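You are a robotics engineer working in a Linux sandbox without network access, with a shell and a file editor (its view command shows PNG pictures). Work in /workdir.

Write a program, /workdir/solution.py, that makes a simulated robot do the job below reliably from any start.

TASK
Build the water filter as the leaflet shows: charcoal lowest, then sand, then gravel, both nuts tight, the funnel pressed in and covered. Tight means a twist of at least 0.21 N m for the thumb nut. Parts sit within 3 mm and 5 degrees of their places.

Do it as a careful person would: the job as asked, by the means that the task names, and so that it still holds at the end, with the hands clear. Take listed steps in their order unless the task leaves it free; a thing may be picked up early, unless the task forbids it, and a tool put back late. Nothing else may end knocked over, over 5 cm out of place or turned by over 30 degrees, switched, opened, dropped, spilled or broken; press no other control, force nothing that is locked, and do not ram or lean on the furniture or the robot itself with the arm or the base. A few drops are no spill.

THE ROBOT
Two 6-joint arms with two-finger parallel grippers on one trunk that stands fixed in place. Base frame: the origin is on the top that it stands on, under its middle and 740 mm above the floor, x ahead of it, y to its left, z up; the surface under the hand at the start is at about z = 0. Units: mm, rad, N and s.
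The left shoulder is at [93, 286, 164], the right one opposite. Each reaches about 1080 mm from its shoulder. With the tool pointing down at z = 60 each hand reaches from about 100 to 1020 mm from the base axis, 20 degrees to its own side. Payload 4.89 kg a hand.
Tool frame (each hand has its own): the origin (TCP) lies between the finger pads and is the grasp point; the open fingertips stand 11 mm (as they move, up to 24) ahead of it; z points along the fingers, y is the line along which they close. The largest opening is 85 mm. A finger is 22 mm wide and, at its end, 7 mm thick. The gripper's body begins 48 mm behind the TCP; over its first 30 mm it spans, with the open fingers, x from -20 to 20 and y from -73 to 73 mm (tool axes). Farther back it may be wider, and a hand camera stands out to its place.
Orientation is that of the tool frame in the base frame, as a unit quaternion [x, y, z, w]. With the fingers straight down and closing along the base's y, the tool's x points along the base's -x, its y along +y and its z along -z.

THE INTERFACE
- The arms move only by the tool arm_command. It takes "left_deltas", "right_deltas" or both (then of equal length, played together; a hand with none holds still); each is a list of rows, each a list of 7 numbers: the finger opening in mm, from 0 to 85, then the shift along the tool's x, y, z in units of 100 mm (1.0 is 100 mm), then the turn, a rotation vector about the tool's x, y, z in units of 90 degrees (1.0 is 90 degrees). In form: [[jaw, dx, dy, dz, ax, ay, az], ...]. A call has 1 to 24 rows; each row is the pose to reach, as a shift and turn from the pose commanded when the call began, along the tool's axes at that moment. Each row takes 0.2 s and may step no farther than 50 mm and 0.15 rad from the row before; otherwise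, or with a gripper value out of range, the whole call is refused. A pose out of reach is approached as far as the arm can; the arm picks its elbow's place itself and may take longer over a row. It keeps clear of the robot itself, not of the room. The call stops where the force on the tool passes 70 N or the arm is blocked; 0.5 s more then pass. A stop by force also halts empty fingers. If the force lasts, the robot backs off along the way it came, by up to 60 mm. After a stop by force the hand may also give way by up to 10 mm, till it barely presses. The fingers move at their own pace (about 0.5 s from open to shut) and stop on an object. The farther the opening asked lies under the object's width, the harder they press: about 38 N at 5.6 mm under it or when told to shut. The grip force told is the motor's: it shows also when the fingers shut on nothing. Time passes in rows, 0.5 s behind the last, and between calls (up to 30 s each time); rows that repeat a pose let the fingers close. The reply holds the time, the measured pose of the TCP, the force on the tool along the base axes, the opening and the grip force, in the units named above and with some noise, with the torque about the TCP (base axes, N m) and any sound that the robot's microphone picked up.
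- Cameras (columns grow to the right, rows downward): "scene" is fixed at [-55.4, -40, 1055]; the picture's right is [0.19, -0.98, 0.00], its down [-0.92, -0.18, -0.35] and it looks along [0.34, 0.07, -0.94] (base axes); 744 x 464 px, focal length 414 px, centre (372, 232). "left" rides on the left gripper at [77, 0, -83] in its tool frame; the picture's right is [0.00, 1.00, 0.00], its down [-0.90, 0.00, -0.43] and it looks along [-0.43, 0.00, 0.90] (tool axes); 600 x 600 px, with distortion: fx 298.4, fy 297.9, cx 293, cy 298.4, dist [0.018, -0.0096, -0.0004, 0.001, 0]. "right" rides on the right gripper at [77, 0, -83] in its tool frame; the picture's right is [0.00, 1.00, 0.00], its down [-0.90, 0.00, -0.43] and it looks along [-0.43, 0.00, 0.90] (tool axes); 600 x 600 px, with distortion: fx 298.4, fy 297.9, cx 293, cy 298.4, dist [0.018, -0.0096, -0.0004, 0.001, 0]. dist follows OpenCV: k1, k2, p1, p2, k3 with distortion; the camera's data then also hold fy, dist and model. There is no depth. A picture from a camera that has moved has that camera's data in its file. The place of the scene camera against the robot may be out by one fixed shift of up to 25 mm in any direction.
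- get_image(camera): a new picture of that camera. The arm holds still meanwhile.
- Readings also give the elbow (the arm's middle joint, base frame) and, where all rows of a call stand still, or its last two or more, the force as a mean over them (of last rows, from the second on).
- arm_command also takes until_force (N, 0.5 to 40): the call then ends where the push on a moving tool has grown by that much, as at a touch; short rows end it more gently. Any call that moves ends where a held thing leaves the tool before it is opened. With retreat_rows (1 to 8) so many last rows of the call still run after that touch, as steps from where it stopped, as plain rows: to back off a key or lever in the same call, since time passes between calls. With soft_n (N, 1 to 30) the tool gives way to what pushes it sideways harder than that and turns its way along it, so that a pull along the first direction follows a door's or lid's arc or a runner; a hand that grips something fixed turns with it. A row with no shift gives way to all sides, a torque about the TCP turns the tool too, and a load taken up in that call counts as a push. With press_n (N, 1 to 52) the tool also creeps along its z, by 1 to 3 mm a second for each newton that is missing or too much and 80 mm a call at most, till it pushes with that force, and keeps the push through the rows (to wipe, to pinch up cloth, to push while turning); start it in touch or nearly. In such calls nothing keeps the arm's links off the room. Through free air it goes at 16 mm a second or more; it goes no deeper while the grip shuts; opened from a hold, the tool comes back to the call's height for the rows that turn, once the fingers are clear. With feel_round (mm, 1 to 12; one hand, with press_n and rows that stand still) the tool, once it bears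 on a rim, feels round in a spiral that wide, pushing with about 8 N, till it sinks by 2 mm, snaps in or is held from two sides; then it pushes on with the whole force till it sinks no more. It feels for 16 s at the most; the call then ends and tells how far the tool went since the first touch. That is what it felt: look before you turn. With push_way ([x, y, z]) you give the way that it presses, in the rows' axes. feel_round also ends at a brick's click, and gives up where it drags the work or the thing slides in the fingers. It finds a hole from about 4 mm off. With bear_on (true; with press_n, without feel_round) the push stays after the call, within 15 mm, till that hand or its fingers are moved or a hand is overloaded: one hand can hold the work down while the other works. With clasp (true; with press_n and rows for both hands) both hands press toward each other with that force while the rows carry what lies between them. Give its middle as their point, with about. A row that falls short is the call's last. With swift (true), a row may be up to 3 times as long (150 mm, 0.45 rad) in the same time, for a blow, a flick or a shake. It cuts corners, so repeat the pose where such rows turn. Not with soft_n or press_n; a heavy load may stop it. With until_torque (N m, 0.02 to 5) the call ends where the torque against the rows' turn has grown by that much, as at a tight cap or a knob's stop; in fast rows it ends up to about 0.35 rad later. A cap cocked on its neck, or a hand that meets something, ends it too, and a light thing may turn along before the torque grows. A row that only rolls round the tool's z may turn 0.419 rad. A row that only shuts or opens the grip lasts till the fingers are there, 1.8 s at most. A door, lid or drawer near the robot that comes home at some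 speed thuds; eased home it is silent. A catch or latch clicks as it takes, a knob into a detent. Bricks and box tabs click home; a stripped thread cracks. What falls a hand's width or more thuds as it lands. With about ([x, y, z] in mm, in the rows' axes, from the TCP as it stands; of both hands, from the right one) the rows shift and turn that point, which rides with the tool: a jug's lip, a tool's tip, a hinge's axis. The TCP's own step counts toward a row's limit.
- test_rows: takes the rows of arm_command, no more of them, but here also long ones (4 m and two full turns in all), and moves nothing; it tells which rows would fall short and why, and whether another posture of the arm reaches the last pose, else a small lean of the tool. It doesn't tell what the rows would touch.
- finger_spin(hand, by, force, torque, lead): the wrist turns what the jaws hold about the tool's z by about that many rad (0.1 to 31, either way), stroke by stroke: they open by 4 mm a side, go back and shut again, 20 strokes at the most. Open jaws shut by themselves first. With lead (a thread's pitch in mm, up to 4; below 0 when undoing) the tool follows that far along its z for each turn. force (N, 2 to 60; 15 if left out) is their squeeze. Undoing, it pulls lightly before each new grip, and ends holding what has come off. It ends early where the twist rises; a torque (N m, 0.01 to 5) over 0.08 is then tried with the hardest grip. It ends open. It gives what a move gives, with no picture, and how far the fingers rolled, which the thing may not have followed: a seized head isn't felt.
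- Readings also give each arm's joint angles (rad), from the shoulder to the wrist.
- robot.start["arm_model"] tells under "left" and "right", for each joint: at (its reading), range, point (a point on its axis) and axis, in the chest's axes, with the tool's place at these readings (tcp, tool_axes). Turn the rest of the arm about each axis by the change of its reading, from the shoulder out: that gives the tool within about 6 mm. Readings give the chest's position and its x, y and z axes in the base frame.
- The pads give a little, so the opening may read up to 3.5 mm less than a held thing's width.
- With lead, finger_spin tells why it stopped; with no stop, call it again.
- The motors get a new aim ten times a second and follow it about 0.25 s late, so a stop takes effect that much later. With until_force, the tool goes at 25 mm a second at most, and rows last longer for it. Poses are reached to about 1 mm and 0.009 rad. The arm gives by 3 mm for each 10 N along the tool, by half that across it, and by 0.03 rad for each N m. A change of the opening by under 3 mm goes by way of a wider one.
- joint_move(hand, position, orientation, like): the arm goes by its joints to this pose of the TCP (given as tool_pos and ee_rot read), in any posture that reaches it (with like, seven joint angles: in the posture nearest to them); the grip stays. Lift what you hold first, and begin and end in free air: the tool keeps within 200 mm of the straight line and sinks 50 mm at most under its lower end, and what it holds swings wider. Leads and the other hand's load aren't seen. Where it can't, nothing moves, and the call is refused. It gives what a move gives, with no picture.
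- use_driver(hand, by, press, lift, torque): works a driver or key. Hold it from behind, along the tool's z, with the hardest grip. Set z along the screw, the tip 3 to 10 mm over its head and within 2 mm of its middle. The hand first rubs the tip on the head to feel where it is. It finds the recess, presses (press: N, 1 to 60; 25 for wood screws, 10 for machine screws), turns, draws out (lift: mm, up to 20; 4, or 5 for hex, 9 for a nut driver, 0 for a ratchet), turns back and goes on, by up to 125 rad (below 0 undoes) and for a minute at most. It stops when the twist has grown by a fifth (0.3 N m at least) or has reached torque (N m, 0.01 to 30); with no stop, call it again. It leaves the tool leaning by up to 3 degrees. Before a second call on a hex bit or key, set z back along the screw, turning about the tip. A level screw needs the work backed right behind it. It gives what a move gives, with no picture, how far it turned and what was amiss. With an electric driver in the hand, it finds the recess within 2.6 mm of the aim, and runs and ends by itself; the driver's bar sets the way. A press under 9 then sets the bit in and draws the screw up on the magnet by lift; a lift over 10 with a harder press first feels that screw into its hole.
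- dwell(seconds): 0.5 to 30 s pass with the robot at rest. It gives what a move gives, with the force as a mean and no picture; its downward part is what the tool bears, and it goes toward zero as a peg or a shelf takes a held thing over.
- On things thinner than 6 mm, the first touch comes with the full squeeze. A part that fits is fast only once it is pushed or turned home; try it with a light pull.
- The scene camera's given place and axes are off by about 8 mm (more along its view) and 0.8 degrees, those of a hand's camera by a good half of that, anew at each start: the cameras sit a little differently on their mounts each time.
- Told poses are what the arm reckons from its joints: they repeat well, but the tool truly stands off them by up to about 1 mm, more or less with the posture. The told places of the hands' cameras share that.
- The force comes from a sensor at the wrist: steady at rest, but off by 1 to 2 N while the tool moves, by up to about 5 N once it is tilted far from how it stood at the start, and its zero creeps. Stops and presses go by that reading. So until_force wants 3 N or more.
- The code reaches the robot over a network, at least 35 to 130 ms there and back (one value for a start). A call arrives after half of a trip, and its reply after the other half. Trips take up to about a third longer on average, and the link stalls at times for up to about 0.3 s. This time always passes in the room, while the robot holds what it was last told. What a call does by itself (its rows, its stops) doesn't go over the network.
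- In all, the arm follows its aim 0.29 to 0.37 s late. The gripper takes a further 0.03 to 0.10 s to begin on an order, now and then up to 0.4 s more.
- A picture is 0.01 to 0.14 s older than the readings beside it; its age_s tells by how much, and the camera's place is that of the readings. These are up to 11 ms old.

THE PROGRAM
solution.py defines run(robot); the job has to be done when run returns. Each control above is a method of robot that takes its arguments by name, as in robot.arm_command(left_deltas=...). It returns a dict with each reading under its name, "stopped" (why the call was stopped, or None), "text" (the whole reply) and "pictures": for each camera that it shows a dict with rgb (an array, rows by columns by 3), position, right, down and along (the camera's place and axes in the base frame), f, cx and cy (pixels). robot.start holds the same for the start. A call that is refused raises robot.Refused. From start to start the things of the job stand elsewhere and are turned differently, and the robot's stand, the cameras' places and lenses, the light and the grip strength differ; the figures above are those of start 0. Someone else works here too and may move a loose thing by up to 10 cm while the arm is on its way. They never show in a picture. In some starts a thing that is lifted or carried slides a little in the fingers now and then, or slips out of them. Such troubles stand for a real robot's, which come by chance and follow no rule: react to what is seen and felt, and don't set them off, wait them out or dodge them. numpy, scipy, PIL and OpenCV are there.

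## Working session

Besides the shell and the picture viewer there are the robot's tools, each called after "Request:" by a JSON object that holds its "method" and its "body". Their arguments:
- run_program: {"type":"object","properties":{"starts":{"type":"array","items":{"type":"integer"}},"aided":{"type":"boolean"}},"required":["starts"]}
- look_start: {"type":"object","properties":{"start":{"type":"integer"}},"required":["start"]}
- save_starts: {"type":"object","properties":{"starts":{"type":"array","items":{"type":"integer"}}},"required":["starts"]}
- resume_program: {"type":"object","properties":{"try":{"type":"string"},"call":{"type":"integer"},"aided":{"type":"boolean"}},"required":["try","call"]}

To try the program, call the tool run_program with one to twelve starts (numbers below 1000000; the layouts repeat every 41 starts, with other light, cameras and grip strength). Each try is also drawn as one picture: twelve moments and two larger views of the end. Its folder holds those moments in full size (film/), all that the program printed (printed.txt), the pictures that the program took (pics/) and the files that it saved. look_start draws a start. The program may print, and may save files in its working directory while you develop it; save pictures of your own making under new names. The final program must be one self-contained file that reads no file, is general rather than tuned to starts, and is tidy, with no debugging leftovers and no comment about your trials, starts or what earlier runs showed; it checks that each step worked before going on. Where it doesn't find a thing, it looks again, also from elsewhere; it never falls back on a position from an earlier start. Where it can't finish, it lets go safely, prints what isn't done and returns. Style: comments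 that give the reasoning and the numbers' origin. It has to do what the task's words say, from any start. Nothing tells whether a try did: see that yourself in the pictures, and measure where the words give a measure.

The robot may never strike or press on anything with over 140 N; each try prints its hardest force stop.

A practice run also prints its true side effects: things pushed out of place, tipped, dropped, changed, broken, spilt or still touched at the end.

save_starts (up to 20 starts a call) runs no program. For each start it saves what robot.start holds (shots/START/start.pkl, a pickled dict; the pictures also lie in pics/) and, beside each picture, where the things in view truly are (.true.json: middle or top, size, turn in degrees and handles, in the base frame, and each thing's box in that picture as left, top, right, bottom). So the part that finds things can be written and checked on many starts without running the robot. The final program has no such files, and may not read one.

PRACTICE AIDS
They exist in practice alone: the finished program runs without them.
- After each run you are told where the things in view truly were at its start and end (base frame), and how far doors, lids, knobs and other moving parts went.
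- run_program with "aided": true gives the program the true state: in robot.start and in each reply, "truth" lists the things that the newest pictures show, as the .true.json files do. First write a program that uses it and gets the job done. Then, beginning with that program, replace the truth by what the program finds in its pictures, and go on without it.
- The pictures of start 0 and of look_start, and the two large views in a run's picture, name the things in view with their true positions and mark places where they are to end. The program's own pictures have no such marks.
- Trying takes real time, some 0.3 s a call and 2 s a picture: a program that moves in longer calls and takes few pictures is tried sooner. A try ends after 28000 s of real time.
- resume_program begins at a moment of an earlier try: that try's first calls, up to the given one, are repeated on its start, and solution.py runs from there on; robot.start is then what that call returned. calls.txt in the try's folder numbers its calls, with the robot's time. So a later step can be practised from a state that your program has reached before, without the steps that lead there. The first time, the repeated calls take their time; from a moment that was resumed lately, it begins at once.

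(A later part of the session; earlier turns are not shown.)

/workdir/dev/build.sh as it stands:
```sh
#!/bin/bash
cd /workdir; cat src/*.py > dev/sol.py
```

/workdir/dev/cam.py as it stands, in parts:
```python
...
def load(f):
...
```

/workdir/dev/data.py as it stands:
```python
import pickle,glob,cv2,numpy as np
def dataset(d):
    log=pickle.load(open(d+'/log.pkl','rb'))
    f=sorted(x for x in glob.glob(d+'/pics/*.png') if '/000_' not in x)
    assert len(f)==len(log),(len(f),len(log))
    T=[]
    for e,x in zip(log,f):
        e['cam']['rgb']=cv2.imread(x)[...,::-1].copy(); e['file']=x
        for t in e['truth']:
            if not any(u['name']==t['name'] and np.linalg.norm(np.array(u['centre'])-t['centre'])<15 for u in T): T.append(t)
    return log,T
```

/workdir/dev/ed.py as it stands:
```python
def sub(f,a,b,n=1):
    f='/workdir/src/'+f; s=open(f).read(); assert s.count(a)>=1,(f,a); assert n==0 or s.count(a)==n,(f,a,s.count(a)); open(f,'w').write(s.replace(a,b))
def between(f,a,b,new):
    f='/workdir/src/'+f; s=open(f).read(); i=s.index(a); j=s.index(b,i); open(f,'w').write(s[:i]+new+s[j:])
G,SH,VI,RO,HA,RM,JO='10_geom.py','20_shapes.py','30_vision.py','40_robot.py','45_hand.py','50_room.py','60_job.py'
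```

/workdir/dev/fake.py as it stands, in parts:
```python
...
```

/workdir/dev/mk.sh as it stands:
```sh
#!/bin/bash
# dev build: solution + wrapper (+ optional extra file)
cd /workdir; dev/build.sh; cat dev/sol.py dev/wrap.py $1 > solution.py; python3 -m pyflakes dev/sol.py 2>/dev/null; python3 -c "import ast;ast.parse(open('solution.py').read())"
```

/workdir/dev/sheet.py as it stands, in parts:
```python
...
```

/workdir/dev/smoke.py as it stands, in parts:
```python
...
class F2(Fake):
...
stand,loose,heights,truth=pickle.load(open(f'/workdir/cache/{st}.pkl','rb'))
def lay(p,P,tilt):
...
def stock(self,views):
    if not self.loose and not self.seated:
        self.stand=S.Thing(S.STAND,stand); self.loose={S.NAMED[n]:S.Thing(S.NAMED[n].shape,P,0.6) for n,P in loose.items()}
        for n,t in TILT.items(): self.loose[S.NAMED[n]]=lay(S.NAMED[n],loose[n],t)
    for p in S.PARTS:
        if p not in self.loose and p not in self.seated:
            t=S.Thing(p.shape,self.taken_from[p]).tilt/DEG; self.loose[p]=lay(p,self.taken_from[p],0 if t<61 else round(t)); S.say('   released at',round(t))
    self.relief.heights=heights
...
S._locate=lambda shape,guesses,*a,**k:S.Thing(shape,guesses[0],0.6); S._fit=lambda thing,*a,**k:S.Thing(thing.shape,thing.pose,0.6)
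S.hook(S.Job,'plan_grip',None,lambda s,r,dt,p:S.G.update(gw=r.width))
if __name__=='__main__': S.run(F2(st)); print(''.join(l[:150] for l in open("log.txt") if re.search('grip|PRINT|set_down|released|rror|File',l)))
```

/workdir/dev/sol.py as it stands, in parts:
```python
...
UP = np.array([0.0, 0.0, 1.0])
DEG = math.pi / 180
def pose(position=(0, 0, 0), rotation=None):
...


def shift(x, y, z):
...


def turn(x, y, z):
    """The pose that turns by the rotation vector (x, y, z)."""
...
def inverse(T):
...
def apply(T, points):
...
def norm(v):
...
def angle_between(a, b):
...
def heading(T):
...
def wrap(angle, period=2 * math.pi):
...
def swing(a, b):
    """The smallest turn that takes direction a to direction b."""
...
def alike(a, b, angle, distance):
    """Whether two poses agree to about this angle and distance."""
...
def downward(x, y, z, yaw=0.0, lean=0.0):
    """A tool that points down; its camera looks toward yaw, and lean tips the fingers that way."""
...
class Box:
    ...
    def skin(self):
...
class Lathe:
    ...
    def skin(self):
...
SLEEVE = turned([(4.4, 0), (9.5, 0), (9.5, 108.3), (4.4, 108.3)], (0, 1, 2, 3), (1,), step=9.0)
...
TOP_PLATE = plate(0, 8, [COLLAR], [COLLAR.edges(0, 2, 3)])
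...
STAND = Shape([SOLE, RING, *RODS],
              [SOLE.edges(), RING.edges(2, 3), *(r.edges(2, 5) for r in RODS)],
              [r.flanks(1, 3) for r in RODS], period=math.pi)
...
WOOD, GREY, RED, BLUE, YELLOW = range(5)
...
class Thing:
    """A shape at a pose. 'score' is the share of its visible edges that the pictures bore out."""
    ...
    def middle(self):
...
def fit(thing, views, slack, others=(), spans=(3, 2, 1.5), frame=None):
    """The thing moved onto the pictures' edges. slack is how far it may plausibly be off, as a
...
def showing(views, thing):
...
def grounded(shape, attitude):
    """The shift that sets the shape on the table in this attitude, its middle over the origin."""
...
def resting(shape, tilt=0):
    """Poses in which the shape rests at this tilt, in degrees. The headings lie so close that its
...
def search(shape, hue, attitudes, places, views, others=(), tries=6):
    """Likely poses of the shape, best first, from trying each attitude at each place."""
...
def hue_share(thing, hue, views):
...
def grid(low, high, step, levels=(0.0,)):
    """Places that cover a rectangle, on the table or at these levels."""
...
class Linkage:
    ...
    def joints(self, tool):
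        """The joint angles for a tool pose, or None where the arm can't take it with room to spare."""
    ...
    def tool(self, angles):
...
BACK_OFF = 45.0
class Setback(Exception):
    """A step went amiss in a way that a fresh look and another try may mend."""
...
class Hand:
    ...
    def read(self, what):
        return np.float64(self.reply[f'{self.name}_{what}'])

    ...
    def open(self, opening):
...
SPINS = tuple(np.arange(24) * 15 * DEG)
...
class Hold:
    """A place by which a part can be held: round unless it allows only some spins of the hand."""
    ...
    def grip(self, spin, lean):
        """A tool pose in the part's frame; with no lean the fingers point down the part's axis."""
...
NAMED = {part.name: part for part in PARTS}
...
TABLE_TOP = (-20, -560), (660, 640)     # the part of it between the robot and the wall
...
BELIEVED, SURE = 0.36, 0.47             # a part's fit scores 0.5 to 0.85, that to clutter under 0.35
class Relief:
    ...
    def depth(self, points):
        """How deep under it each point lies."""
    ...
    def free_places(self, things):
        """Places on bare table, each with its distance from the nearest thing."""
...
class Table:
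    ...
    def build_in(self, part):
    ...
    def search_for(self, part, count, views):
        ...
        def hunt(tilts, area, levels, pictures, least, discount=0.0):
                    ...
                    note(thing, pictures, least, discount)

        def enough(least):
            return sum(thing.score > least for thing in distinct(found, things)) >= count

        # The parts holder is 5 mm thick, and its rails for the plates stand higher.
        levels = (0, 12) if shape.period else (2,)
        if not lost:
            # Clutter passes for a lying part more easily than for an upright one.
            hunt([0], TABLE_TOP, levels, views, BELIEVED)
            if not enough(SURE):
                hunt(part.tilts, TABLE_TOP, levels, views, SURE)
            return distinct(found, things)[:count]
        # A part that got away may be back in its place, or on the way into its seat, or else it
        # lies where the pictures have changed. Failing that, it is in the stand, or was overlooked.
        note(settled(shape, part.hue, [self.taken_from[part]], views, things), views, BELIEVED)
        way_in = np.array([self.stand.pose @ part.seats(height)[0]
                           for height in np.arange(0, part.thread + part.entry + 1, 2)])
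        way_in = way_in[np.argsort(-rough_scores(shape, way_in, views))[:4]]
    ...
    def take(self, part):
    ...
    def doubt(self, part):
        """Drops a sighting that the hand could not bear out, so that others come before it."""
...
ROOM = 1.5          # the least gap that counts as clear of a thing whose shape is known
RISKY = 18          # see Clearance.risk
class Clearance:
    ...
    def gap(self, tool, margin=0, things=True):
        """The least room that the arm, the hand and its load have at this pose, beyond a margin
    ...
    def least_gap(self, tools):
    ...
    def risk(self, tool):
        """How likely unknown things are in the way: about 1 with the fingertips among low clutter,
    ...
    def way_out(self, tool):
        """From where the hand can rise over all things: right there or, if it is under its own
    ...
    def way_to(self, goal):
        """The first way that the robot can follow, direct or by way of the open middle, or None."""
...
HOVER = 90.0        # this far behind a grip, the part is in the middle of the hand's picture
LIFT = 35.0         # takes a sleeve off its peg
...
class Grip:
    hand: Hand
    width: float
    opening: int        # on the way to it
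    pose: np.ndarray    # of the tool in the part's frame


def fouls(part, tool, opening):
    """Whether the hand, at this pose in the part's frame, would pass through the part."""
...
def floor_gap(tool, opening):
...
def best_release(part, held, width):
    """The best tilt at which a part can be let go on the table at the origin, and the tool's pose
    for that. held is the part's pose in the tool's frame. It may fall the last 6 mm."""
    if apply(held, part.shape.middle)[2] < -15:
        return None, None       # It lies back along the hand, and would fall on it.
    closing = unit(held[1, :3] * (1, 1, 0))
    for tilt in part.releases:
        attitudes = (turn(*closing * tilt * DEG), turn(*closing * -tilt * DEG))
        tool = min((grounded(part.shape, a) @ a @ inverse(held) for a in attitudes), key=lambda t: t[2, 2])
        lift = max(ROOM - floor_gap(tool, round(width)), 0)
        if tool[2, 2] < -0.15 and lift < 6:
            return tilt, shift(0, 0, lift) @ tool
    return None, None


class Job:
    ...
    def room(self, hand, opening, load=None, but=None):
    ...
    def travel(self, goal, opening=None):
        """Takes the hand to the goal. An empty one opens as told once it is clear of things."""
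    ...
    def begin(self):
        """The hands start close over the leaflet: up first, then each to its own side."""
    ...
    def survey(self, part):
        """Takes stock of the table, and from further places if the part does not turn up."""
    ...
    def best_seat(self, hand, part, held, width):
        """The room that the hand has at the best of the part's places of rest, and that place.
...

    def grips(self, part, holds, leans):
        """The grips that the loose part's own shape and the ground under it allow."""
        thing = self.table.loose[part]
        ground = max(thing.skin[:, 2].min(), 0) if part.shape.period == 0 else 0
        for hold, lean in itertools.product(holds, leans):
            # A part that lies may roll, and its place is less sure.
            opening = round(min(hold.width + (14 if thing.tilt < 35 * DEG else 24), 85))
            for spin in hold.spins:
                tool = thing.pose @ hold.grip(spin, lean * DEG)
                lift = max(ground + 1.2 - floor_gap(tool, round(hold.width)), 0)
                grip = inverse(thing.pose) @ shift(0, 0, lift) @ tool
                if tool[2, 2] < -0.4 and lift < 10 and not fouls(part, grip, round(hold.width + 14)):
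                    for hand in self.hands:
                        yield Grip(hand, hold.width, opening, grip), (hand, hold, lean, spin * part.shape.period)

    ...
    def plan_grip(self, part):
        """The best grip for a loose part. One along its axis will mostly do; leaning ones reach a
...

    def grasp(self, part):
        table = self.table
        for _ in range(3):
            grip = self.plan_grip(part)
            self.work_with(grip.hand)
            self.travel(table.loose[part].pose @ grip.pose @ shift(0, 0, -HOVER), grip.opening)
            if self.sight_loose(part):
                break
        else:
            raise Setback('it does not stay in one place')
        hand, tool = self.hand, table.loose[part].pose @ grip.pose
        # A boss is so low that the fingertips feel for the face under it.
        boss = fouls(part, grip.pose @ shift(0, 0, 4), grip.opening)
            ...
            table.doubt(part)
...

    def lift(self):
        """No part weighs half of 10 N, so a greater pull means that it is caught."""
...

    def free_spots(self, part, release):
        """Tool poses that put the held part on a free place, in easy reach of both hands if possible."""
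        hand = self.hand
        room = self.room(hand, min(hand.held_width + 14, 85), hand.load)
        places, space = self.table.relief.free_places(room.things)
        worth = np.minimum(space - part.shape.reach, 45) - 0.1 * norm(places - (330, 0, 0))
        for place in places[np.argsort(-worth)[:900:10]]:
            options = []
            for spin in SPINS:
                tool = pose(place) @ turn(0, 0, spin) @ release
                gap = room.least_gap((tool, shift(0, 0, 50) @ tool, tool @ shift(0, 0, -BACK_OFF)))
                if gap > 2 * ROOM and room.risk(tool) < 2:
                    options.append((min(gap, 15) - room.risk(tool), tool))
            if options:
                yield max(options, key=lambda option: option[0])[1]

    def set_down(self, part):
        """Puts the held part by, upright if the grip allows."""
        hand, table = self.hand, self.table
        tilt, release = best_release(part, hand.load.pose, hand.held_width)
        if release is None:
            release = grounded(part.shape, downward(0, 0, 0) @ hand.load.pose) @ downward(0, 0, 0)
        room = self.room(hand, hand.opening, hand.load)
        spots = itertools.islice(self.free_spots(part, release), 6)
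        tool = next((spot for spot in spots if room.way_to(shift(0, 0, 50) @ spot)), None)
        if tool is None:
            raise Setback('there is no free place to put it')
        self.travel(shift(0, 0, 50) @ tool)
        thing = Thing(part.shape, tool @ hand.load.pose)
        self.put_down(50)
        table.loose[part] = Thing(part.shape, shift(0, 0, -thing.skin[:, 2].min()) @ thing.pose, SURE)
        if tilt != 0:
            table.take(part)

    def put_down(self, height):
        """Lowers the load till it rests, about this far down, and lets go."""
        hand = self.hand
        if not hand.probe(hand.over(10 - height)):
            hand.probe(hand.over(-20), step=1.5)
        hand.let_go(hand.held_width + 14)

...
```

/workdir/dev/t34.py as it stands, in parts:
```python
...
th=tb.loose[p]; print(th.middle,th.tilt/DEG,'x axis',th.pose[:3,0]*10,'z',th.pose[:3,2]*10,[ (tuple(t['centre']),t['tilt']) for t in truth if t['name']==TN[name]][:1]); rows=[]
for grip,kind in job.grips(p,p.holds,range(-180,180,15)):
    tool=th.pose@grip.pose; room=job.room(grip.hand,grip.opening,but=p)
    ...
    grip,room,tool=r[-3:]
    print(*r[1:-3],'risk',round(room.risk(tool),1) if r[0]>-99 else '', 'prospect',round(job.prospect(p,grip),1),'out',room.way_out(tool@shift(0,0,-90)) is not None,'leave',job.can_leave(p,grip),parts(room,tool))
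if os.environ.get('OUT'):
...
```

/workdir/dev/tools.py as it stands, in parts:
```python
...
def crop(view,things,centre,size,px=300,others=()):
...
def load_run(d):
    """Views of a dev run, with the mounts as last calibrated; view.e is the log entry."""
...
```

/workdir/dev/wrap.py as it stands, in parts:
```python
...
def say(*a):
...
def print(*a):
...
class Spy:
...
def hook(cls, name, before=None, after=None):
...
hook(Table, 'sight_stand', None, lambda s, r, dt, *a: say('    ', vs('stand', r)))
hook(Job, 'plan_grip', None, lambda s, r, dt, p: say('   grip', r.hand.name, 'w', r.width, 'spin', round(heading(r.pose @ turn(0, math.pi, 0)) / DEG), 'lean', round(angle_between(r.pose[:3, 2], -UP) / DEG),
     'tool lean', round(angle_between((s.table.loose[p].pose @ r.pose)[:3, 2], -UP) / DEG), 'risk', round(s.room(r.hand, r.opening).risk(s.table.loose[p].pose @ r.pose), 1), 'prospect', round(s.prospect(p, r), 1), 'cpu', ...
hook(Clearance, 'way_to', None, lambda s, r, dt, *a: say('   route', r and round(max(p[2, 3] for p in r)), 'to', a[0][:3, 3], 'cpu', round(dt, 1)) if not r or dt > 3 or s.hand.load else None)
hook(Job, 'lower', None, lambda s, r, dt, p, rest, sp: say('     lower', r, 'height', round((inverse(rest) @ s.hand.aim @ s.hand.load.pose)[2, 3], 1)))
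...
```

```bash
cd /workdir/dev; cat > t36.py <<'EOF'
from tools import *
np.set_printoptions(precision=1,suppress=True,linewidth=200)
run=sys.argv[1]; log,V=load_run(run); S=[V[i] for i in range(12)]; e=log[12]
things=[Thing(STAND,e['stand'])]+[Thing(NAMED[n].shape,P) for n,P in e['loose'].items() if 'sleeve' not in n]
f=search(SLEEVE,GREY,resting(SLEEVE,0),grid(*TABLE_TOP,7,(2,)),S,things,7)
T=[t for v in S for t in v.e['truth']]
print(run,[(round(t.score,2),t.middle.round(),round(hue_share(t,GREY,showing(S,t)),2)) for t in f[:5]],{tuple(t['centre']) for t in T if 'sleeve' in t['name']})
if sys.argv[2:]:
    c=f[0].middle; ims=[crop(v,f[:2],c,220,300) for v in showing(S,f[0])]
    ims=(ims+[ims[0]*0]*10)[:10]; cv2.imwrite('/workdir/view/a.png',np.vstack([np.hstack(ims[:5]),np.hstack(ims[5:])])[...,::-1])
EOF
python3 t36.py 014_start28 1; ls -d ../runs/01[49]_* | xargs -n1 basename | xargs -P2 -n1 python3 t36.py 2>&1 | sed 's/array//g; s/np.float64//g' | cut -c1-230
```

```text
014_start28 [(0.47, array([445., 216.,  61.]), np.float64(0.73)), (0.42, array([445., 166.,  60.]), np.float64(0.98)), (0.29, array([ 316., -548.,   67.]), np.float64(0.98)), (0.23, array([536., -74.,  54.]), np.float64(0.76)), (0.18, array([308., 647.,  54.]), np.float64(1.0))] {(445.0, 165.0, 59.0), (445.0, 215.0, 59.0)}
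014_start16 [(0.54, ([409., 469.,  60.]), (0.98)), (0.52, ([417., 420.,  60.]), (1.0)), (0.28, ([ 315., -336.,   61.]), (1.0)), (0.21, ([ 294., -563.,   59.]), (0.86)), (0.18, ([ 296., -535.,   54.]), (0.88))] {(418.0, 419.0, 59.0
014_start0 [(0.64, ([396., 251.,  60.]), (0.99)), (0.58, ([397., 300.,  61.]), (0.96)), (0.19, ([ 222., -386.,   54.]), (0.96)), (0.19, ([538., 183.,  65.]), (1.0)), (0.17, ([490.,  29.,  54.]), (0.91))] {(397.0, 250.0, 59.0), (39
014_start18 [(0.58, ([382., 305.,  60.]), (1.0)), (0.54, ([389., 256.,  60.]), (1.0)), (0.19, ([565., 191.,  61.]), (1.0)), (0.18, ([621., 170.,  54.]), (1.0)), (0.15, ([ 530., -212.,   54.]), (0.99))] {(388.0, 257.0, 59.0), (381.
014_start2 [(0.58, ([465., 264.,  59.]), (1.0)), (0.54, ([464., 314.,  60.]), (1.0)), (0.2, ([591., 182.,  60.]), (1.0)), (0.2, ([ 567., -479.,   61.]), (1.0)), (0.19, ([568., 191.,  67.]), (1.0))] {(465.0, 263.0, 59.0), (465.0, 3
014_start21 [(0.61, ([384., 366.,  59.]), (0.99)), (0.56, ([376., 316.,  59.]), (1.0)), (0.21, ([512., 284.,  62.]), (1.0)), (0.21, ([358., 246.,  54.]), (1.0)), (0.19, ([ 495., -424.,   61.]), (1.0))] {(384.0, 366.0, 59.0), (375.
014_start23 [(0.58, ([295., 291.,  60.]), (0.99)), (0.54, ([314., 245.,  62.]), (1.0)), ((0.2), ([ 93., 477.,  54.]), (0.58)), (0.2, ([ 660., -256.,   54.]), (0.92)), (0.19, ([433., -77.,  64.]), (0.91))] {(295.0, 291.0, 59.0), (3
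014_start25 [(0.58, ([337., 263.,  58.]), (0.93)), (0.53, ([349., 214.,  58.]), (1.0)), (0.28, ([ 266., -490.,   54.]), (0.88)), (0.27, ([ 317., -540.,   54.]), (0.95)), (0.26, ([ 267., -536.,   54.]), (0.81))] {(339.0, 264.0, 59.
014_start28 [(0.47, ([445., 216.,  61.]), (0.73)), (0.42, ([445., 166.,  60.]), (0.98)), (0.29, ([ 316., -548.,   67.]), (0.98)), (0.23, ([536., -74.,  54.]), (0.76)), (0.18, ([308., 647.,  54.]), (1.0))] {(445.0, 165.0, 59.0), (4
014_start3 [(0.6, ([394., 316.,  60.]), (1.0)), (0.56, ([395., 366.,  60.]), (1.0)), (0.27, ([390., 247.,  54.]), (1.0)), (0.2, ([507., 250.,  59.]), (1.0)), (0.19, ([ 494., -427.,   54.]), (1.0))] {(395.0, 365.0, 59.0), (395.0, 3
014_start34 [(0.57, ([452., 224.,  58.]), (1.0)), (0.57, ([452., 274.,  58.]), (1.0)), (0.3, ([ 267., -444.,   62.]), (0.85)), (0.26, ([ 316., -541.,   54.]), (0.94)), (0.19, ([565., 138.,  54.]), (1.0))] {(453.0, 226.0, 59.0), (4
014_start35 [(0.59, ([444., 266.,  61.]), (1.0)), (0.56, ([443., 316.,  61.]), (1.0)), (0.18, ([581., 192.,  60.]), (1.0)), (0.17, ([ 540., -475.,   61.]), (1.0)), (0.15, ([ 571., -486.,   54.]), (1.0))] {(445.0, 265.0, 59.0), (44
014_start7 [(0.59, ([316., 261.,  62.]), (0.99)), (0.57, ([306., 212.,  61.]), (1.0)), (0.2, ([512., 100.,  66.]), (0.98)), (0.17, ([481., -30.,  54.]), (0.78)), (0.15, ([495., 127.,  54.]), (1.0))] {(316.0, 260.0, 59.0), (306.0, 
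019_start1 [(0.57, ([380., 340.,  59.]), (0.99)), (0.53, ([388., 291.,  59.]), (1.0)), (0.21, ([582., 228.,  66.]), (1.0)), (0.18, ([632., 229.,  54.]), (0.96)), (0.18, ([ 542., -476.,   54.]), (1.0))] {(379.0, 341.0, 59.0), (388.
019_start10 [(0.59, ([371., 319.,  59.]), (1.0)), (0.58, ([389., 365.,  58.]), (0.97)), (0.24, ([ 317., -341.,   54.]), (1.0)), (0.23, ([596., 252.,  59.]), (1.0)), (0.19, ([573., 260.,  65.]), (1.0))] {(389.0, 367.0, 59.0), (370.
019_start11 [(0.58, ([422., 289.,  59.]), (1.0)), (0.57, ([405., 242.,  59.]), (1.0)), (0.2, ([580., 244.,  62.]), (1.0)), (0.19, ([ 542., -475.,   54.]), (1.0)), (0.17, ([ 628., -131.,   60.]), (0.87))] {(404.0, 242.0, 59.0), (42
019_start16 [(0.53, ([417., 420.,  60.]), (1.0)), (0.52, ([409., 469.,  60.]), (0.98)), (0.27, ([ 315., -335.,   60.]), (1.0)), (0.18, ([ 295., -561.,   58.]), (0.87)), (0.18, ([ 297., -533.,   54.]), (0.88))] {(418.0, 419.0, 59.0
019_start37 [(0.6, ([378., 276.,  60.]), (1.0)), (0.59, ([384., 326.,  60.]), (1.0)), (0.22, ([584., 173.,  66.]), (1.0)), (0.2, ([559., 181.,  54.]), (1.0)), (0.15, ([ 581., -223.,   62.]), (1.0))] {(385.0, 325.0, 59.0), (378.0, 
019_start39 [(0.6, ([377., 265.,  60.]), (1.0)), (0.58, ([389., 313.,  60.]), (1.0)), (0.32, ([ 316., -481.,   54.]), (1.0)), (0.19, ([566., 191.,  62.]), (1.0)), (0.17, ([ 656., -204.,   54.]), (0.9))] {(390.0, 313.0, 59.0), (377
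019_start4 [(0.63, ([352., 321.,  59.]), (1.0)), (0.55, ([345., 272.,  59.]), (1.0)), (0.2, ([  -1., -513.,   65.]), (0.62)), (0.18, ([528., 219.,  65.]), (1.0)), (0.17, ([ 495., -476.,   57.]), (1.0))] {(345.0, 274.0, 59.0), (352
019_start5 [(0.59, ([429., 267.,  60.]), (1.0)), (0.56, ([431., 317.,  61.]), (0.93)), (0.2, ([552., 234.,  54.]), (1.0)), (0.16, ([584., 238.,  58.]), (1.0)), (0.15, ([ 538., -476.,   60.]), (1.0))] {(430.0, 267.0, 59.0), (432.0,
019_start6 [(0.64, ([325., 333.,  60.]), (1.0)), (0.58, ([325., 283.,  60.]), (1.0)), (0.2, ([507., 186.,  65.]), (1.0)), (0.18, ([ 495., -478.,   54.]), (1.0)), (0.14, ([ 646., -184.,   66.]), (0.79))] {(325.0, 283.0, 59.0), (325
019_start7 [(0.59, ([316., 261.,  61.]), (0.99)), (0.58, ([306., 212.,  61.]), (1.0)), (0.21, ([516.,  95.,  63.]), (0.92)), (0.2, ([ 219., -436.,   60.]), (0.84)), (0.2, ([494., 129.,  54.]), (1.0))] {(316.0, 260.0, 59.0), (306.0
019_start8 [(0.58, ([389., 302.,  60.]), (0.99)), (0.57, ([386., 252.,  60.]), (1.0)), (0.19, ([590., 183.,  64.]), (1.0)), (0.18, ([571., 191.,  62.]), (1.0)), (0.17, ([ 543., -477.,   54.]), (1.0))] {(385.0, 252.0, 59.0), (388.0
019_start9 [(0.61, ([332., 357.,  60.]), (1.0)), (0.56, ([338., 307.,  60.]), (1.0)), (0.2, ([535., 185.,  54.]), (1.0)), (0.17, ([ 540., -476.,   60.]), (1.0)), (0.16, ([ 567., -480.,   60.]), (1.0))] {(333.0, 356.0, 59.0), (339.
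```

View /workdir/view/a.png

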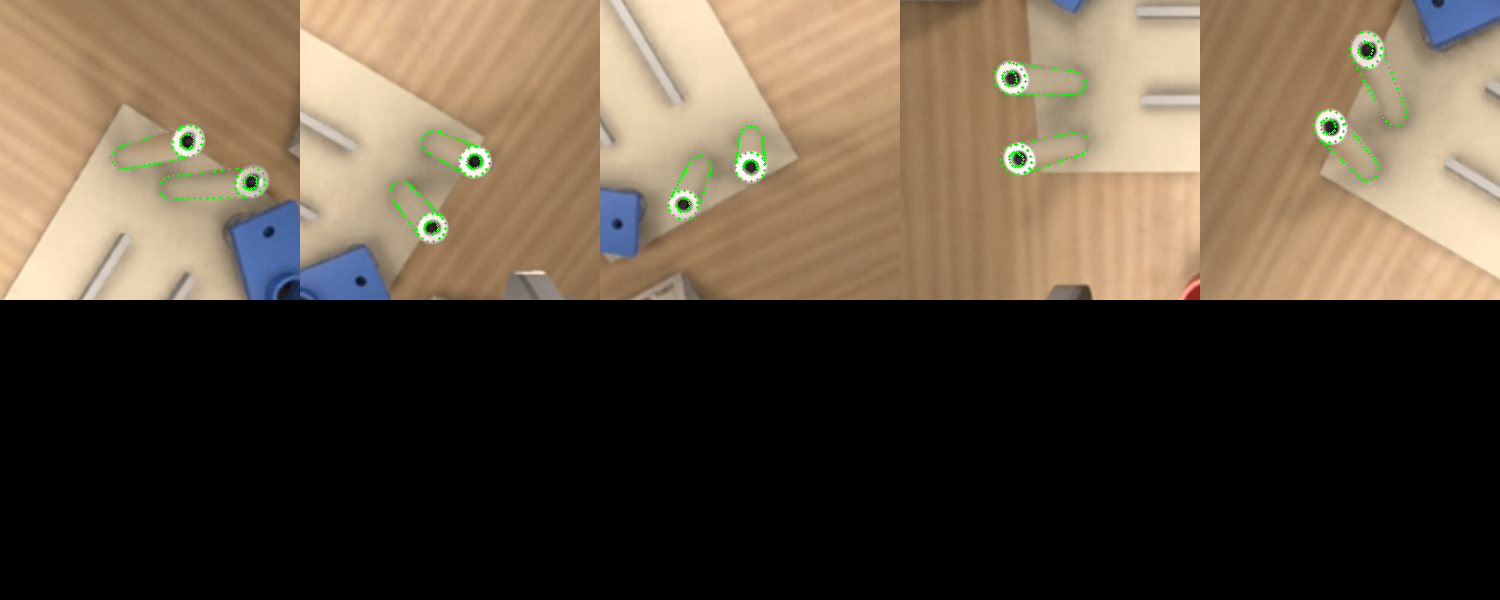

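```bash
cd /workdir/dev; cat > /tmp/e7.py <<'EOF'
from ed import *
sub(RM,"""            # Clutter passes for a lying part more easily than for an upright one.
            hunt([0], TABLE_TOP, levels, views, BELIEVED)
            if not enough(SURE):""","""            # Clutter easily passes for a lying part, so that needs more views and a better fit.
            hunt([0], TABLE_TOP, levels, views, BELIEVED)
            if not enough(BELIEVED) and len(views) > len(self.first_views):""")
sub(JO,"It may fall the last 6 mm.","It may fall the last 10 mm.")
sub(JO,"if tool[2, 2] < -0.15 and lift < 6:","if tool[2, 2] < -0.15 and lift < 10:")
EOF
PYTHONPATH=. python3 /tmp/e7.py; cat > exp8.py <<'EOF'


# ===== practice only: turns the plates upside down first, to exercise the recovery =====
def upset(job, part):
    keep, job.best_seat = part.releases, lambda *a: (0, None)
    part.releases = (150, 135, 120, 0)
    try:
        for _ in range(3):
            if job.in_doubt or part not in job.table.loose: job.survey(part)
            job.grasp(part); job.lift(); tilt = best_release(part, job.hand.load.pose, job.hand.held_width)[0]
            job.set_down(part); say('UPSET', part.name, tilt)
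            if tilt: break
    except Setback as e: print('upset', e); job.in_doubt = True
    part.releases = keep; del job.best_seat
_install = Job.install
def install(self, part):
    if part.name == 'cup':
        for name in ('spout plate', 'top plate'): G['part'] = NAMED[name]; upset(self, NAMED[name])
    if part.name == 'charcoal' and SHORT:
        top = G['part'] = NAMED['top plate']
        for _ in range(4):
            try:
                if self.in_doubt or top not in self.table.loose: self.survey(top)
                if self.table.loose[top].tilt < 0.6: print('top plate upright'); break
                self.grasp(top); self.lift(); self.set_down(top)
            except Setback as e: print(e); self.in_doubt = True
        return False
    return _install(self, part)
Job.install = install
SHORT = True
EOF
./mk.sh dev/exp8.py; sed -i 's/0 if t<61 else round(t))/0 if t<61 else 180 if t>115 and p.shape.period else round(t))/' smoke.py; python3 smoke.py 9
```

```text
354 top plate upright
364 Not done: charcoal, sand, gravel, first sleeve, second sleeve, top plate, first nut, second nut, funnel, lid
  75.5    grip right w 54 spin 0 lean 15 tool lean 16 risk 0.0 prospect -18 cpu 1.8
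  98.5 set_down:spout plate pic 13
 113.1    grip right w 24 spin -120 lean 0 tool lean 0 risk 0.0 prospect -18 cpu 1.8
 129.0 set_down:spout plate pic 14
 143.4    grip right w 24 spin 45 lean 0 tool lean 0 risk 0.0 prospect -18 cpu 1.9
 160.3 set_down:spout plate pic 15
 173.0    grip right w 54 spin 0 lean 15 tool lean 8 risk 0.1 prospect -18 cpu 1.4
 196.5 set_down:top plate pic 16
 208.2    grip right w 54 spin 0 lean 0 tool lean 0 risk 0.0 prospect -18 cpu 2.0
 219.6 set_down:top plate pic 17
 230.1    grip left w 54 spin 0 lean 0 tool lean 0 risk 0.0 prospect -18 cpu 2.0
 263.0 set_down:top plate pic 18
 272.3    grip right w 54 spin 30 lean 0 tool lean 0 risk 0.0 prospect 26 cpu 0.7
 318.9    grip right w 24 spin -45 lean 0 tool lean 0 risk 0.0 prospect 26 cpu 1.1
 353.6 PRINT top plate upright
 364.4 PRINT Not done: charcoal, sand, gravel, first sleeve, second sleeve, top plate, first nut, second nut, funnel, lid
```

```bash
cd /workdir/dev; sed -i 's/(150, 135, 120, 0)/(150, 135, 120, 120, 120, 120, 120, 120, 0)/' exp8.py; ./mk.sh dev/exp8.py; python3 smoke.py 9 > /tmp/b & python3 smoke.py 0; wait; cat /tmp/b
```

```text
1380 Not done: spout plate, charcoal, sand, gravel, first sleeve, second sleeve, top plate, first nut, second nut, funnel, lid
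  75.5    grip left w 54 spin 0 lean 45 tool lean 45 risk 0.0 prospect -32 cpu 1.5
  99.7 set_down:spout plate pic 13
 120.0    grip left w 32 spin -45 lean 0 tool lean 0 risk 0.0 prospect -48 cpu 2.3
 134.5 set_down:top plate pic 14
 148.5    grip left w 32 spin 15 lean 0 tool lean 0 risk 0.0 prospect -48 cpu 1.5
 161.9 set_down:top plate pic 15
 171.2    grip left w 32 spin 15 lean 0 tool lean 0 risk 0.0 prospect -48 cpu 1.5
 183.4 set_down:top plate pic 16
 192.9    grip left w 54 spin -75 lean 0 tool lean 0 risk 0.0 prospect 26 cpu 0.4
 297.1    released at 120
 297.1    grip right w 54 spin 0 lean 150 tool lean 30 risk 0.0 prospect -44 cpu 0.9
 314.7 set_down:spout plate pic 33
 393.2    released at 180
 393.2    grip left w 54 spin -180 lean 165 tool lean 15 risk 0.0 prospect -44 cpu 0.8
 412.6 set_down:spout plate pic 46
 485.2    released at 180
 485.2    grip right w 54 spin 0 lean 150 tool lean 30 risk 0.0 prospect -44 cpu 0.8
 502.6 set_down:spout plate pic 59
 581.3    released at 180
 581.3    grip left w 54 spin -180 lean 165 tool lean 15 risk 0.0 prospect -44 cpu 0.8
 600.9 set_down:spout plate pic 72
 673.5    released at 180
 673.5    grip right w 54 spin 0 lean 150 tool lean 30 risk 0.0 prospect -44 cpu 0.8
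 690.9 set_down:spout plate pic 85
 769.6    released at 180
 769.6    grip left w 54 spin -180 lean 165 tool lean 15 risk 0.0 prospect -44 cpu 0.8
 789.2 set_down:spout plate pic 98
 861.8    released at 180
 861.8    grip right w 54 spin 0 lean 150 tool lean 30 risk 0.0 prospect -44 cpu 0.8
 879.0 set_down:spout plate pic 111
 957.7    released at 180
 957.7    grip left w 54 spin -180 lean 165 tool lean 15 risk 0.0 prospect -44 cpu 0.9
 977.3 set_down:spout plate pic 124
1049.9    released at 180
1049.9    grip right w 54 spin 0 lean 150 tool lean 30 risk 0.0 prospect -44 cpu 0.9
1067.3 set_down:spout plate pic 137
1146.0    released at 180
1146.0    grip left w 54 spin -180 lean 165 tool lean 15 risk 0.0 prospect -44 cpu 0.8
1165.6 set_down:spout plate pic 150
1238.2    released at 180
1238.2    grip right w 54 spin 0 lean 150 tool lean 30 risk 0.0 prospect -44 cpu 1.0
1255.6 set_down:spout plate pic 163
1334.3    released at 180
1334.3    grip left w 54 spin -180 lean 165 tool lean 15 risk 0.0 prospect -44 cpu 0.9
1353.9 set_down:spout plate pic 176
1380.2 PRINT Not done: spout plate, charcoal, sand, gravel, first sleeve, second sleeve, top plate, first nut, second nut, funnel, lid

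653 top plate upright
663 Not done: charcoal, sand, gravel, first sleeve, second sleeve, top plate, first nut, second nut, funnel, lid
  75.5    grip right w 54 spin 0 lean 15 tool lean 16 risk 0.0 prospect -48 cpu 1.9
  98.5 set_down:spout plate pic 13
 113.1    grip right w 24 spin -120 lean 0 tool lean 0 risk 0.0 prospect -48 cpu 2.1
 129.0 set_down:spout plate pic 14
 143.4    grip right w 54 spin -180 lean 45 tool lean 45 risk 0.0 prospect -32 cpu 2.0
 166.5 set_down:spout plate pic 15
 180.7    grip right w 54 spin 0 lean 15 tool lean 8 risk 0.1 prospect -48 cpu 1.5
 206.6 set_down:top plate pic 16
 221.2    grip right w 54 spin 180 lean 0 tool lean 0 risk 0.0 prospect -48 cpu 2.0
 237.5 set_down:top plate pic 17
 247.0    grip right w 54 spin 180 lean 0 tool lean 0 risk 0.0 prospect -48 cpu 2.1
 258.0 set_down:top plate pic 18
 267.3    grip right w 54 spin 30 lean 0 tool lean 0 risk 0.0 prospect 26 cpu 0.8
 365.3    released at 120
 365.3    grip left w 54 spin -180 lean 165 tool lean 15 risk 0.1 prospect -44 cpu 0.7
 389.4 set_down:spout plate pic 35
 478.3    released at 180
 478.3    grip left w 54 spin 180 lean 135 tool lean 45 risk 13.7 prospect -18 cpu 0.9
 509.4 set_down:spout plate pic 48
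 607.1    released at 60
 607.1    grip left w 24 spin -45 lean 0 tool lean 0 risk 0.0 prospect 26 cpu 1.1
 652.5 PRINT top plate upright
 662.7 PRINT Not done: charcoal, sand, gravel, first sleeve, second sleeve, top plate, first nut, second nut, funnel, lid
```

```bash
cd /workdir/dev; cat > t37.py <<'EOF'
"""t37.py layout part x y: grips for an upside-down plate at several headings"""
import sys; args=sys.argv[1:]; sys.argv=['x',args[0]]; name=args[1]
from smoke import *
np.set_printoptions(precision=1,suppress=True,linewidth=200)
job=S.Job(S.Spy(F2(st))); S.G['part']=S.NAMED[name]; job.begin(); stock(job.table,[]); tb=job.table
for p in S.PARTS:
    if p.name==name: break
    tb.take(p); tb.build_in(p)
places,space=tb.relief.free_places(tb.things(p)); worth=np.minimum(space-p.shape.reach,45)-0.1*norm(places-(330,0,0)); at=places[worth.argmax()]; print(at,space[worth.argmax()])
for k,yaw in enumerate((57,0,30,90,120,150)):
    th=tb.loose[p]=S.Thing(p.shape,pose(at)@turn(0,0,yaw*DEG)@S.resting(p.shape,180)[0],0.6)
    if k==0:
        for hold in p.holds[1:]:
          for lean in (-135,-120,120,135):
            tool=th.pose@hold.grip(0,lean*DEG); lift=max(1.2-S.floor_gap(tool,54),0); tool=shift(0,0,lift)@tool; grip=inverse(th.pose)@tool
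            print(hold.along,lean,'lift',round(lift,1),'fouls',S.fouls(p,grip,68),'rel',S.best_release(p,inverse(grip),54)[0],[(round(job.room(h,78,but=p).gap(tool)) if h.linkage.joints(tool) is not None else None, round(job.room(h,78,but=p).risk(tool)) if h.linkage.joints(tool) is not None else None) for h in job.hands])
    job.plan_grip(p); print(yaw,S.TXT[-1])
EOF
python3 t37.py 0 'spout plate' & python3 t37.py 0 'top plate' > /tmp/b; wait; cat /tmp/b
```

```text
[ 50. 180.   0.] 125.29964086141668
-56 -135 lift 4.0 fouls True rel None [(None, None), (-2, 0)]
-56 -120 lift 26.4 fouls True rel None [(None, None), (None, None)]
-56 120 lift 4.1 fouls False rel 45 [(-87, 286), (-49, 287)]
-56 135 lift 4.0 fouls False rel 60 [(-60, 148), (-60, 149)]
-32 -135 lift 4.0 fouls False rel 60 [(None, None), (-13, 0)]
-32 -120 lift 26.4 fouls False rel 60 [(None, None), (None, None)]
-32 120 lift 4.1 fouls False rel 45 [(-70, 196), (-51, 200)]
-32 135 lift 4.0 fouls False rel 60 [(-64, 54), (-64, 57)]
32 -135 lift 4.0 fouls False rel 60 [(None, None), (-23, 0)]
32 -120 lift 26.4 fouls False rel 45 [(None, None), (None, None)]
32 120 lift 4.1 fouls True rel 60 [(-60, 16), (-75, 24)]
32 135 lift 4.0 fouls False rel 180 [(-49, 0), (-80, 7)]
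56 -135 lift 4.0 fouls False rel 60 [(None, None), (-22, 0)]
56 -120 lift 26.4 fouls False rel 45 [(None, None), (None, None)]
56 120 lift 4.1 fouls True rel None [(-58, 2), (-94, 14)]
56 135 lift 4.0 fouls False rel None [(-28, 0), (-88, 7)]
57   11.2    grip left w 54 spin 180 lean 165 tool lean 15 risk 0.0 prospect -44 cpu 0.8
0   11.2    grip left w 54 spin -180 lean 135 tool lean 45 risk 0.0 prospect -18 cpu 1.1
30   11.2    grip right w 54 spin 0 lean 135 tool lean 45 risk 0.1 prospect -18 cpu 0.9
90   11.2    grip left w 54 spin 180 lean 150 tool lean 30 risk 0.0 prospect -44 cpu 0.8
120   11.2    grip right w 54 spin 0 lean 135 tool lean 45 risk 1.1 prospect -18 cpu 0.9
150   11.2    grip left w 54 spin -180 lean 120 tool lean 60 risk 0.0 prospect -12 cpu 1.0
[ 50. 180.   0.] 130.0
-56 -135 lift 0.3 fouls True rel None [(None, None), (-2, 0)]
-56 -120 lift 22.7 fouls True rel None [(None, None), (None, None)]
-56 120 lift 0.4 fouls False rel 45 [(-87, 286), (-49, 287)]
-56 135 lift 0.3 fouls False rel 60 [(-60, 148), (-60, 149)]
-32 -135 lift 0.3 fouls False rel 60 [(None, None), (-13, 0)]
-32 -120 lift 22.7 fouls False rel 60 [(None, None), (None, None)]
-32 120 lift 0.4 fouls False rel 45 [(-70, 196), (-51, 200)]
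-32 135 lift 0.3 fouls False rel 60 [(-64, 54), (-64, 57)]
32 -135 lift 0.3 fouls False rel 60 [(None, None), (-23, 0)]
32 -120 lift 22.7 fouls False rel 45 [(None, None), (None, None)]
32 120 lift 0.4 fouls True rel 60 [(-60, 16), (-75, 24)]
32 135 lift 0.3 fouls False rel 180 [(-49, 0), (-80, 7)]
56 -135 lift 0.3 fouls False rel 60 [(None, None), (-22, 0)]
56 -120 lift 22.7 fouls False rel 45 [(None, None), (None, None)]
56 120 lift 0.4 fouls True rel None [(-58, 2), (-94, 14)]
56 135 lift 0.3 fouls False rel None [(-28, 0), (-88, 7)]
57   11.2    grip left w 54 spin 180 lean 165 tool lean 15 risk 0.0 prospect -44 cpu 0.7
0   11.2    grip left w 54 spin -180 lean 135 tool lean 45 risk 0.0 prospect -18 cpu 1.1
30   11.2    grip right w 54 spin 0 lean 135 tool lean 45 risk 0.1 prospect -18 cpu 0.9
90   11.2    grip left w 54 spin 180 lean 150 tool lean 30 risk 0.0 prospect -44 cpu 0.7
120   11.2    grip left w 54 spin -180 lean 120 tool lean 60 risk 0.0 prospect -12 cpu 0.8
150   11.2    grip left w 54 spin -180 lean 135 tool lean 45 risk 0.0 prospect -18 cpu 0.9
```

```bash
cd /workdir/dev; cat > /tmp/e8.py <<'EOF'
from ed import *
sub(JO,'''    pose: np.ndarray    # of the tool in the part's frame
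''','''    pose: np.ndarray    # of the tool in the part's frame
    prospect: float = 0
''')
between(JO,"    def grips(","    def grasp(",'''    def grips(self, part, thing, holds, leans):
        """The grips that the part's own shape and the ground under it allow, lying as this thing does."""
        ground = max(thing.skin[:, 2].min(), 0) if part.shape.period == 0 else 0
        for hold, lean in itertools.product(holds, leans):
            # A part that lies may roll, and its place is less sure.
            opening = round(min(hold.width + (14 if thing.tilt < 35 * DEG else 24), 85))
            for spin in hold.spins:
                tool = thing.pose @ hold.grip(spin, lean * DEG)
                lift = max(ground + 1.2 - floor_gap(tool, round(hold.width)), 0)
                grip = inverse(thing.pose) @ shift(0, 0, lift) @ tool
                if tool[2, 2] < -0.4 and lift < 10 and not fouls(part, grip, round(hold.width + 14)):
                    for hand in self.hands:
                        yield Grip(hand, hold.width, opening, grip), (hand, hold, lean, spin * part.shape.period)

    def prospect(self, part, thing, grip):
        """What a grip is worth for what comes after it: over 0 if the part can go straight to its
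        seat, less if it must be put by first, and under -20 if that brings it no nearer to upright."""
        gap = self.best_seat(grip.hand, part, inverse(grip.pose), grip.width)[0]
        if gap:
            return 6 + 2 * min(gap, 10)
        tilt = best_release(part, inverse(grip.pose), grip.width)[0]
        if tilt is None:
            return -math.inf
        return -6 * part.releases.index(tilt) - 20 * (tilt > max(thing.tilt / DEG - 20, 0))

    def can_leave(self, part, thing, grip):
        """Whether the hand can get to the grip, and away again with the part."""
        tool = thing.pose @ grip.pose
        empty = self.room(grip.hand, grip.opening)
        laden = self.room(grip.hand, grip.width, Thing(part.shape, inverse(grip.pose)), but=part)
        return (empty.way_out(tool @ shift(0, 0, -HOVER)) is not None
                and laden.way_out(shift(0, 0, LIFT) @ tool) is not None)

    def plan_grip(self, part, thing):
        """The best grip for the part, lying as this thing does, or None. One along its axis will
        mostly do; leaning ones reach a part that is hemmed in, and turn over one that has fallen."""
        options, prospects = [], {}
        for holds, leans in ((part.holds[:1], [0]), (part.holds, range(-180, 180, 15))):
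            for grip, kind in self.grips(part, thing, holds, leans):
                hand, tool = grip.hand, thing.pose @ grip.pose
                room = self.room(hand, grip.opening, but=part)
                gap = room.least_gap(tool @ shift(0, 0, -back) for back in (0, HOVER / 2, HOVER))
                risk = room.risk(tool) if gap > ROOM else math.inf
                if risk > RISKY:
                    continue
                if kind not in prospects:
                    prospects[kind] = self.prospect(part, thing, grip)
                grip.prospect = prospects[kind]
                risk += 8 * sum(alike(tool, failed, 0.4, 10) for failed in self.failed_grips)
                # Other things being equal: the hand at work, joints at ease, and little lean.
                _, _, elbow, _, _, roll = hand.linkage.joints(tool)
                ease = (2 * (hand is self.hand) - 0.3 * abs(roll) - 10 * max(1.2 - elbow, 0)
                        - 4 * tool[2, 2] - 7 * angle_between(grip.pose[:3, 2], -UP))
                if grip.prospect > -math.inf:
                    options.append((grip.prospect + min(gap, 12) - risk + ease, risk, grip))
            options.sort(key=lambda option: -option[0])
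            _, risk, grip = next((o for o in options[:40] if self.can_leave(part, thing, o[2])), (0, 0, None))
            if grip and grip.prospect > 0 and risk < 2:
                break
        return grip

''')
sub(JO,"""            grip = self.plan_grip(part)
""","""            grip = self.plan_grip(part, table.loose[part])
            if not grip:
                table.doubt(part)
                raise Setback('no hand can grip it where it lies')
""")
between(JO,"    def free_spots(","    def put_down(",'''    def free_spots(self, part, release):
        """Tool poses that put the held part on a free place, the nearest to the table's middle first."""
        hand, relief = self.hand, self.table.relief
        room = self.room(hand, min(hand.held_width + 14, 85), hand.load)
        places, space = relief.free_places(room.things)
        worth = np.minimum(space - part.shape.reach, 35) - 0.15 * norm(places - (300, 0, 0))
        for k, place in enumerate(places[np.argsort(-worth)[:1200:12]]):
            options = []
            # Of the turns that do equally well, each place takes another.
            for spin in np.roll(SPINS, 5 * k):
                tool = pose(place) @ turn(0, 0, spin) @ release
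                gap = room.least_gap((tool, shift(0, 0, 50) @ tool, tool @ shift(0, 0, -BACK_OFF)))
                if gap > 2 * ROOM and room.risk(tool) < 2 and relief.depth(apply(tool, hand.load.skin)).max() < 1:
                    options.append((min(gap, 15) - room.risk(tool), tool))
            if options:
                yield max(options, key=lambda option: option[0])[1]

    def set_down(self, part):
        """Puts the held part by, upright if the grip allows, and where the next grip will get on."""
        hand, table = self.hand, self.table
        tilt, release = best_release(part, hand.load.pose, hand.held_width)
        if release is None:
            tilt, release = 180, grounded(part.shape, downward(0, 0, 0) @ hand.load.pose) @ downward(0, 0, 0)
        upright = tilt < 180 and tilt not in part.tilts

        def lying(tool):
            thing = Thing(part.shape, tool @ hand.load.pose)
            attitude = swing(thing.pose[:3, 2], UP) @ thing.pose if upright else thing.pose
            return Thing(part.shape, shift(*thing.middle[:2], 0) @ grounded(part.shape, attitude) @ attitude, SURE)

        def gets_on(tool):
            grip = self.plan_grip(part, lying(tool))
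            return grip and grip.prospect > (0 if upright else -20)

        room = self.room(hand, hand.opening, hand.load)
        spots, again = itertools.tee(itertools.islice(self.free_spots(part, release), 10))
        tool = next((spot for spot in itertools.chain(filter(gets_on, spots), again)
                     if room.way_to(shift(0, 0, 50) @ spot)), None)
        if tool is None:
            raise Setback('there is no free place to put it')
        self.travel(shift(0, 0, 50) @ tool)
        thing = lying(tool)
        self.put_down(50)
        table.loose[part] = thing
        if tilt:
            table.take(part)

''')
s=open('/workdir/dev/wrap.py').read()
i=s.index("hook(Job, 'plan_grip'"); j=s.index("hook(Clearance")
s=s[:i]+'''hook(Job, 'plan_grip', None, lambda s, r, dt, p, t: say('   grip' if not s.hand.load else '   next', *((r.hand.name, 'w', r.width, 'spin', round(heading(r.pose @ turn(0, math.pi, 0)) / DEG), 'lean', round(angle_between(r.pose[:3, 2], -UP) / DEG),
     'tool lean', round(angle_between((t.pose @ r.pose)[:3, 2], -UP) / DEG), 'risk', round(s.room(r.hand, r.opening).risk(t.pose @ r.pose), 1), 'prospect', round(r.prospect, 1)) if r else ('none',)), 'cpu', round(dt, 1), t.middle[:2] if s.hand.load else ''))
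'''+s[j:]
open('/workdir/dev/wrap.py','w').write(s)
s=open('/workdir/dev/smoke.py').read()
s=s.replace("lambda s,r,dt,p:S.G.update(gw=r.width))","lambda s,r,dt,p,t:r and not s.hand.load and S.G.update(gw=r.width))").replace("'grip|PRINT","'grip|next|PRINT")
s=s.replace("self.loose[p]=lay(p,self.taken_from[p],","self.loose[p]=S.Thing(p.shape,self.taken_from[p],0.6) if t<1 or t>179 or p.shape.period==0 and round(t) in p.tilts else lay(p,self.taken_from[p],")
open('/workdir/dev/smoke.py','w').write(s)
for f in ('t34.py','t37.py'):
    s=open('/workdir/dev/'+f).read().replace("job.plan_grip(p)","job.plan_grip(p,th)").replace("job.grips(p,p.holds","job.grips(p,th,p.holds").replace("job.prospect(p,grip)","job.prospect(p,th,grip)").replace("job.can_leave(p,grip)","job.can_leave(p,th,grip)"); open('/workdir/dev/'+f,'w').write(s)
s=open('/workdir/dev/exp8.py').read()
s=s.replace("    part.releases = (150,","    holds, tilts = part.holds, part.tilts; part.tilts = (120, 135, 150, 180)\n    if part.shape is TOP_PLATE: part.holds = (holds[0], *(Hold(54, 4, 2, a, SPINS[::12]) for a in (-56, 56)))\n    part.releases = (150,").replace("    part.releases = keep;","    part.holds, part.tilts = holds, tilts; part.releases = keep;")
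s=s.replace("job.set_down(part); say(","job.plan_grip = lambda *a: None; job.set_down(part); del job.plan_grip; say(")
open('/workdir/dev/exp8.py','w').write(s)
EOF
PYTHONPATH=. python3 /tmp/e8.py; ./mk.sh dev/exp8.py; python3 smoke.py 9 > /tmp/b & python3 smoke.py 0; wait; cat /tmp/b
```

```text
545 top plate upright
558 Not done: charcoal, sand, gravel, first sleeve, second sleeve, top plate, first nut, second nut, funnel, lid
  75.5    grip left w 54 spin 0 lean 45 tool lean 45 risk 0.0 prospect -32 cpu 1.0 
  99.7 set_down:spout plate pic 13
 120.0    grip left w 32 spin -45 lean 0 tool lean 0 risk 0.0 prospect -48 cpu 1.5 
 134.5 set_down:top plate pic 14
 144.2    grip left w 32 spin -45 lean 0 tool lean 0 risk 0.0 prospect -48 cpu 1.6 
 156.6 set_down:top plate pic 15
 166.1    grip left w 32 spin -45 lean 0 tool lean 0 risk 0.0 prospect -48 cpu 2.0 
 178.1 set_down:top plate pic 16
 187.4    grip left w 54 spin -75 lean 0 tool lean 0 risk 0.0 prospect 26 cpu 0.5 
 287.3    released at 120
 287.3    grip right w 54 spin 0 lean 150 tool lean 30 risk 0.0 prospect -44 cpu 0.7 
 304.7 set_down:spout plate pic 33
 304.7    next left w 54 spin 0 lean 120 tool lean 60 risk 3.1 prospect -12 cpu 1.0 [ 60. 170.]
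 383.4    released at 180
 383.4    grip left w 54 spin 0 lean 120 tool lean 60 risk 3.1 prospect -12 cpu 0.8 
 407.8 set_down:spout plate pic 46
 407.8    next left w 24 spin 45 lean 0 tool lean 0 risk 0.0 prospect 26 cpu 0.5 [410. 470.]
 498.9    released at 0
 498.9    grip left w 24 spin 45 lean 0 tool lean 0 risk 0.0 prospect 26 cpu 0.5 
 545.4 PRINT top plate upright
 557.9 PRINT Not done: charcoal, sand, gravel, first sleeve, second sleeve, top plate, first nut, second nut, funnel, lid

759 top plate upright
766 Not done: charcoal, sand, gravel, first sleeve, second sleeve, top plate, first nut, second nut, funnel, lid
  75.5    grip right w 54 spin 0 lean 15 tool lean 16 risk 0.0 prospect -48 cpu 1.4 
  98.5 set_down:spout plate pic 13
 112.3    grip right w 24 spin -90 lean 0 tool lean 0 risk 0.0 prospect -48 cpu 1.5 
 127.6 set_down:spout plate pic 14
 141.6    grip right w 54 spin -180 lean 45 tool lean 45 risk 0.0 prospect -32 cpu 1.8 
 164.7 set_down:spout plate pic 15
 178.5    grip left w 32 spin 90 lean 15 tool lean 16 risk 0.0 prospect -48 cpu 0.9 
 205.5 set_down:top plate pic 16
 221.3    grip left w 32 spin -75 lean 0 tool lean 0 risk 0.1 prospect -48 cpu 1.6 
 238.2 set_down:top plate pic 17
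 249.5    grip left w 54 spin 180 lean 45 tool lean 45 risk 0.6 prospect -32 cpu 1.6 
 264.2 set_down:top plate pic 18
 278.2    grip right w 54 spin 30 lean 0 tool lean 0 risk 0.0 prospect 26 cpu 0.6 
 393.5    released at 120
 393.5    released at 120
 393.5    grip left w 54 spin 0 lean 135 tool lean 45 risk 0.5 prospect -44 cpu 0.7 
 410.1 set_down:spout plate pic 35
 410.1    next left w 54 spin -180 lean 135 tool lean 45 risk 0.0 prospect -18 cpu 1.2 [200.  70.]
 493.0    released at 180
 493.0    grip right w 54 spin 0 lean 135 tool lean 45 risk 0.3 prospect -18 cpu 1.3 
 518.2 set_down:spout plate pic 48
 518.2    next right w 24 spin 45 lean 0 tool lean 0 risk 0.0 prospect 26 cpu 0.9 [200.  70.]
 608.5    released at 0
 608.5    grip left w 24 spin -45 lean 0 tool lean 0 risk 0.0 prospect 26 cpu 1.0 
 651.8    grip left w 54 spin 180 lean 135 tool lean 45 risk 0.0 prospect -18 cpu 1.0 
 677.0 set_down:top plate pic 65
 677.0    next left w 32 spin 75 lean 0 tool lean 0 risk 0.0 prospect 26 cpu 1.0 [190.  70.]
 758.9    released at 0
 758.9 PRINT top plate upright
 766.3 PRINT Not done: charcoal, sand, gravel, first sleeve, second sleeve, top plate, first nut, second nut, funnel, lid
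```

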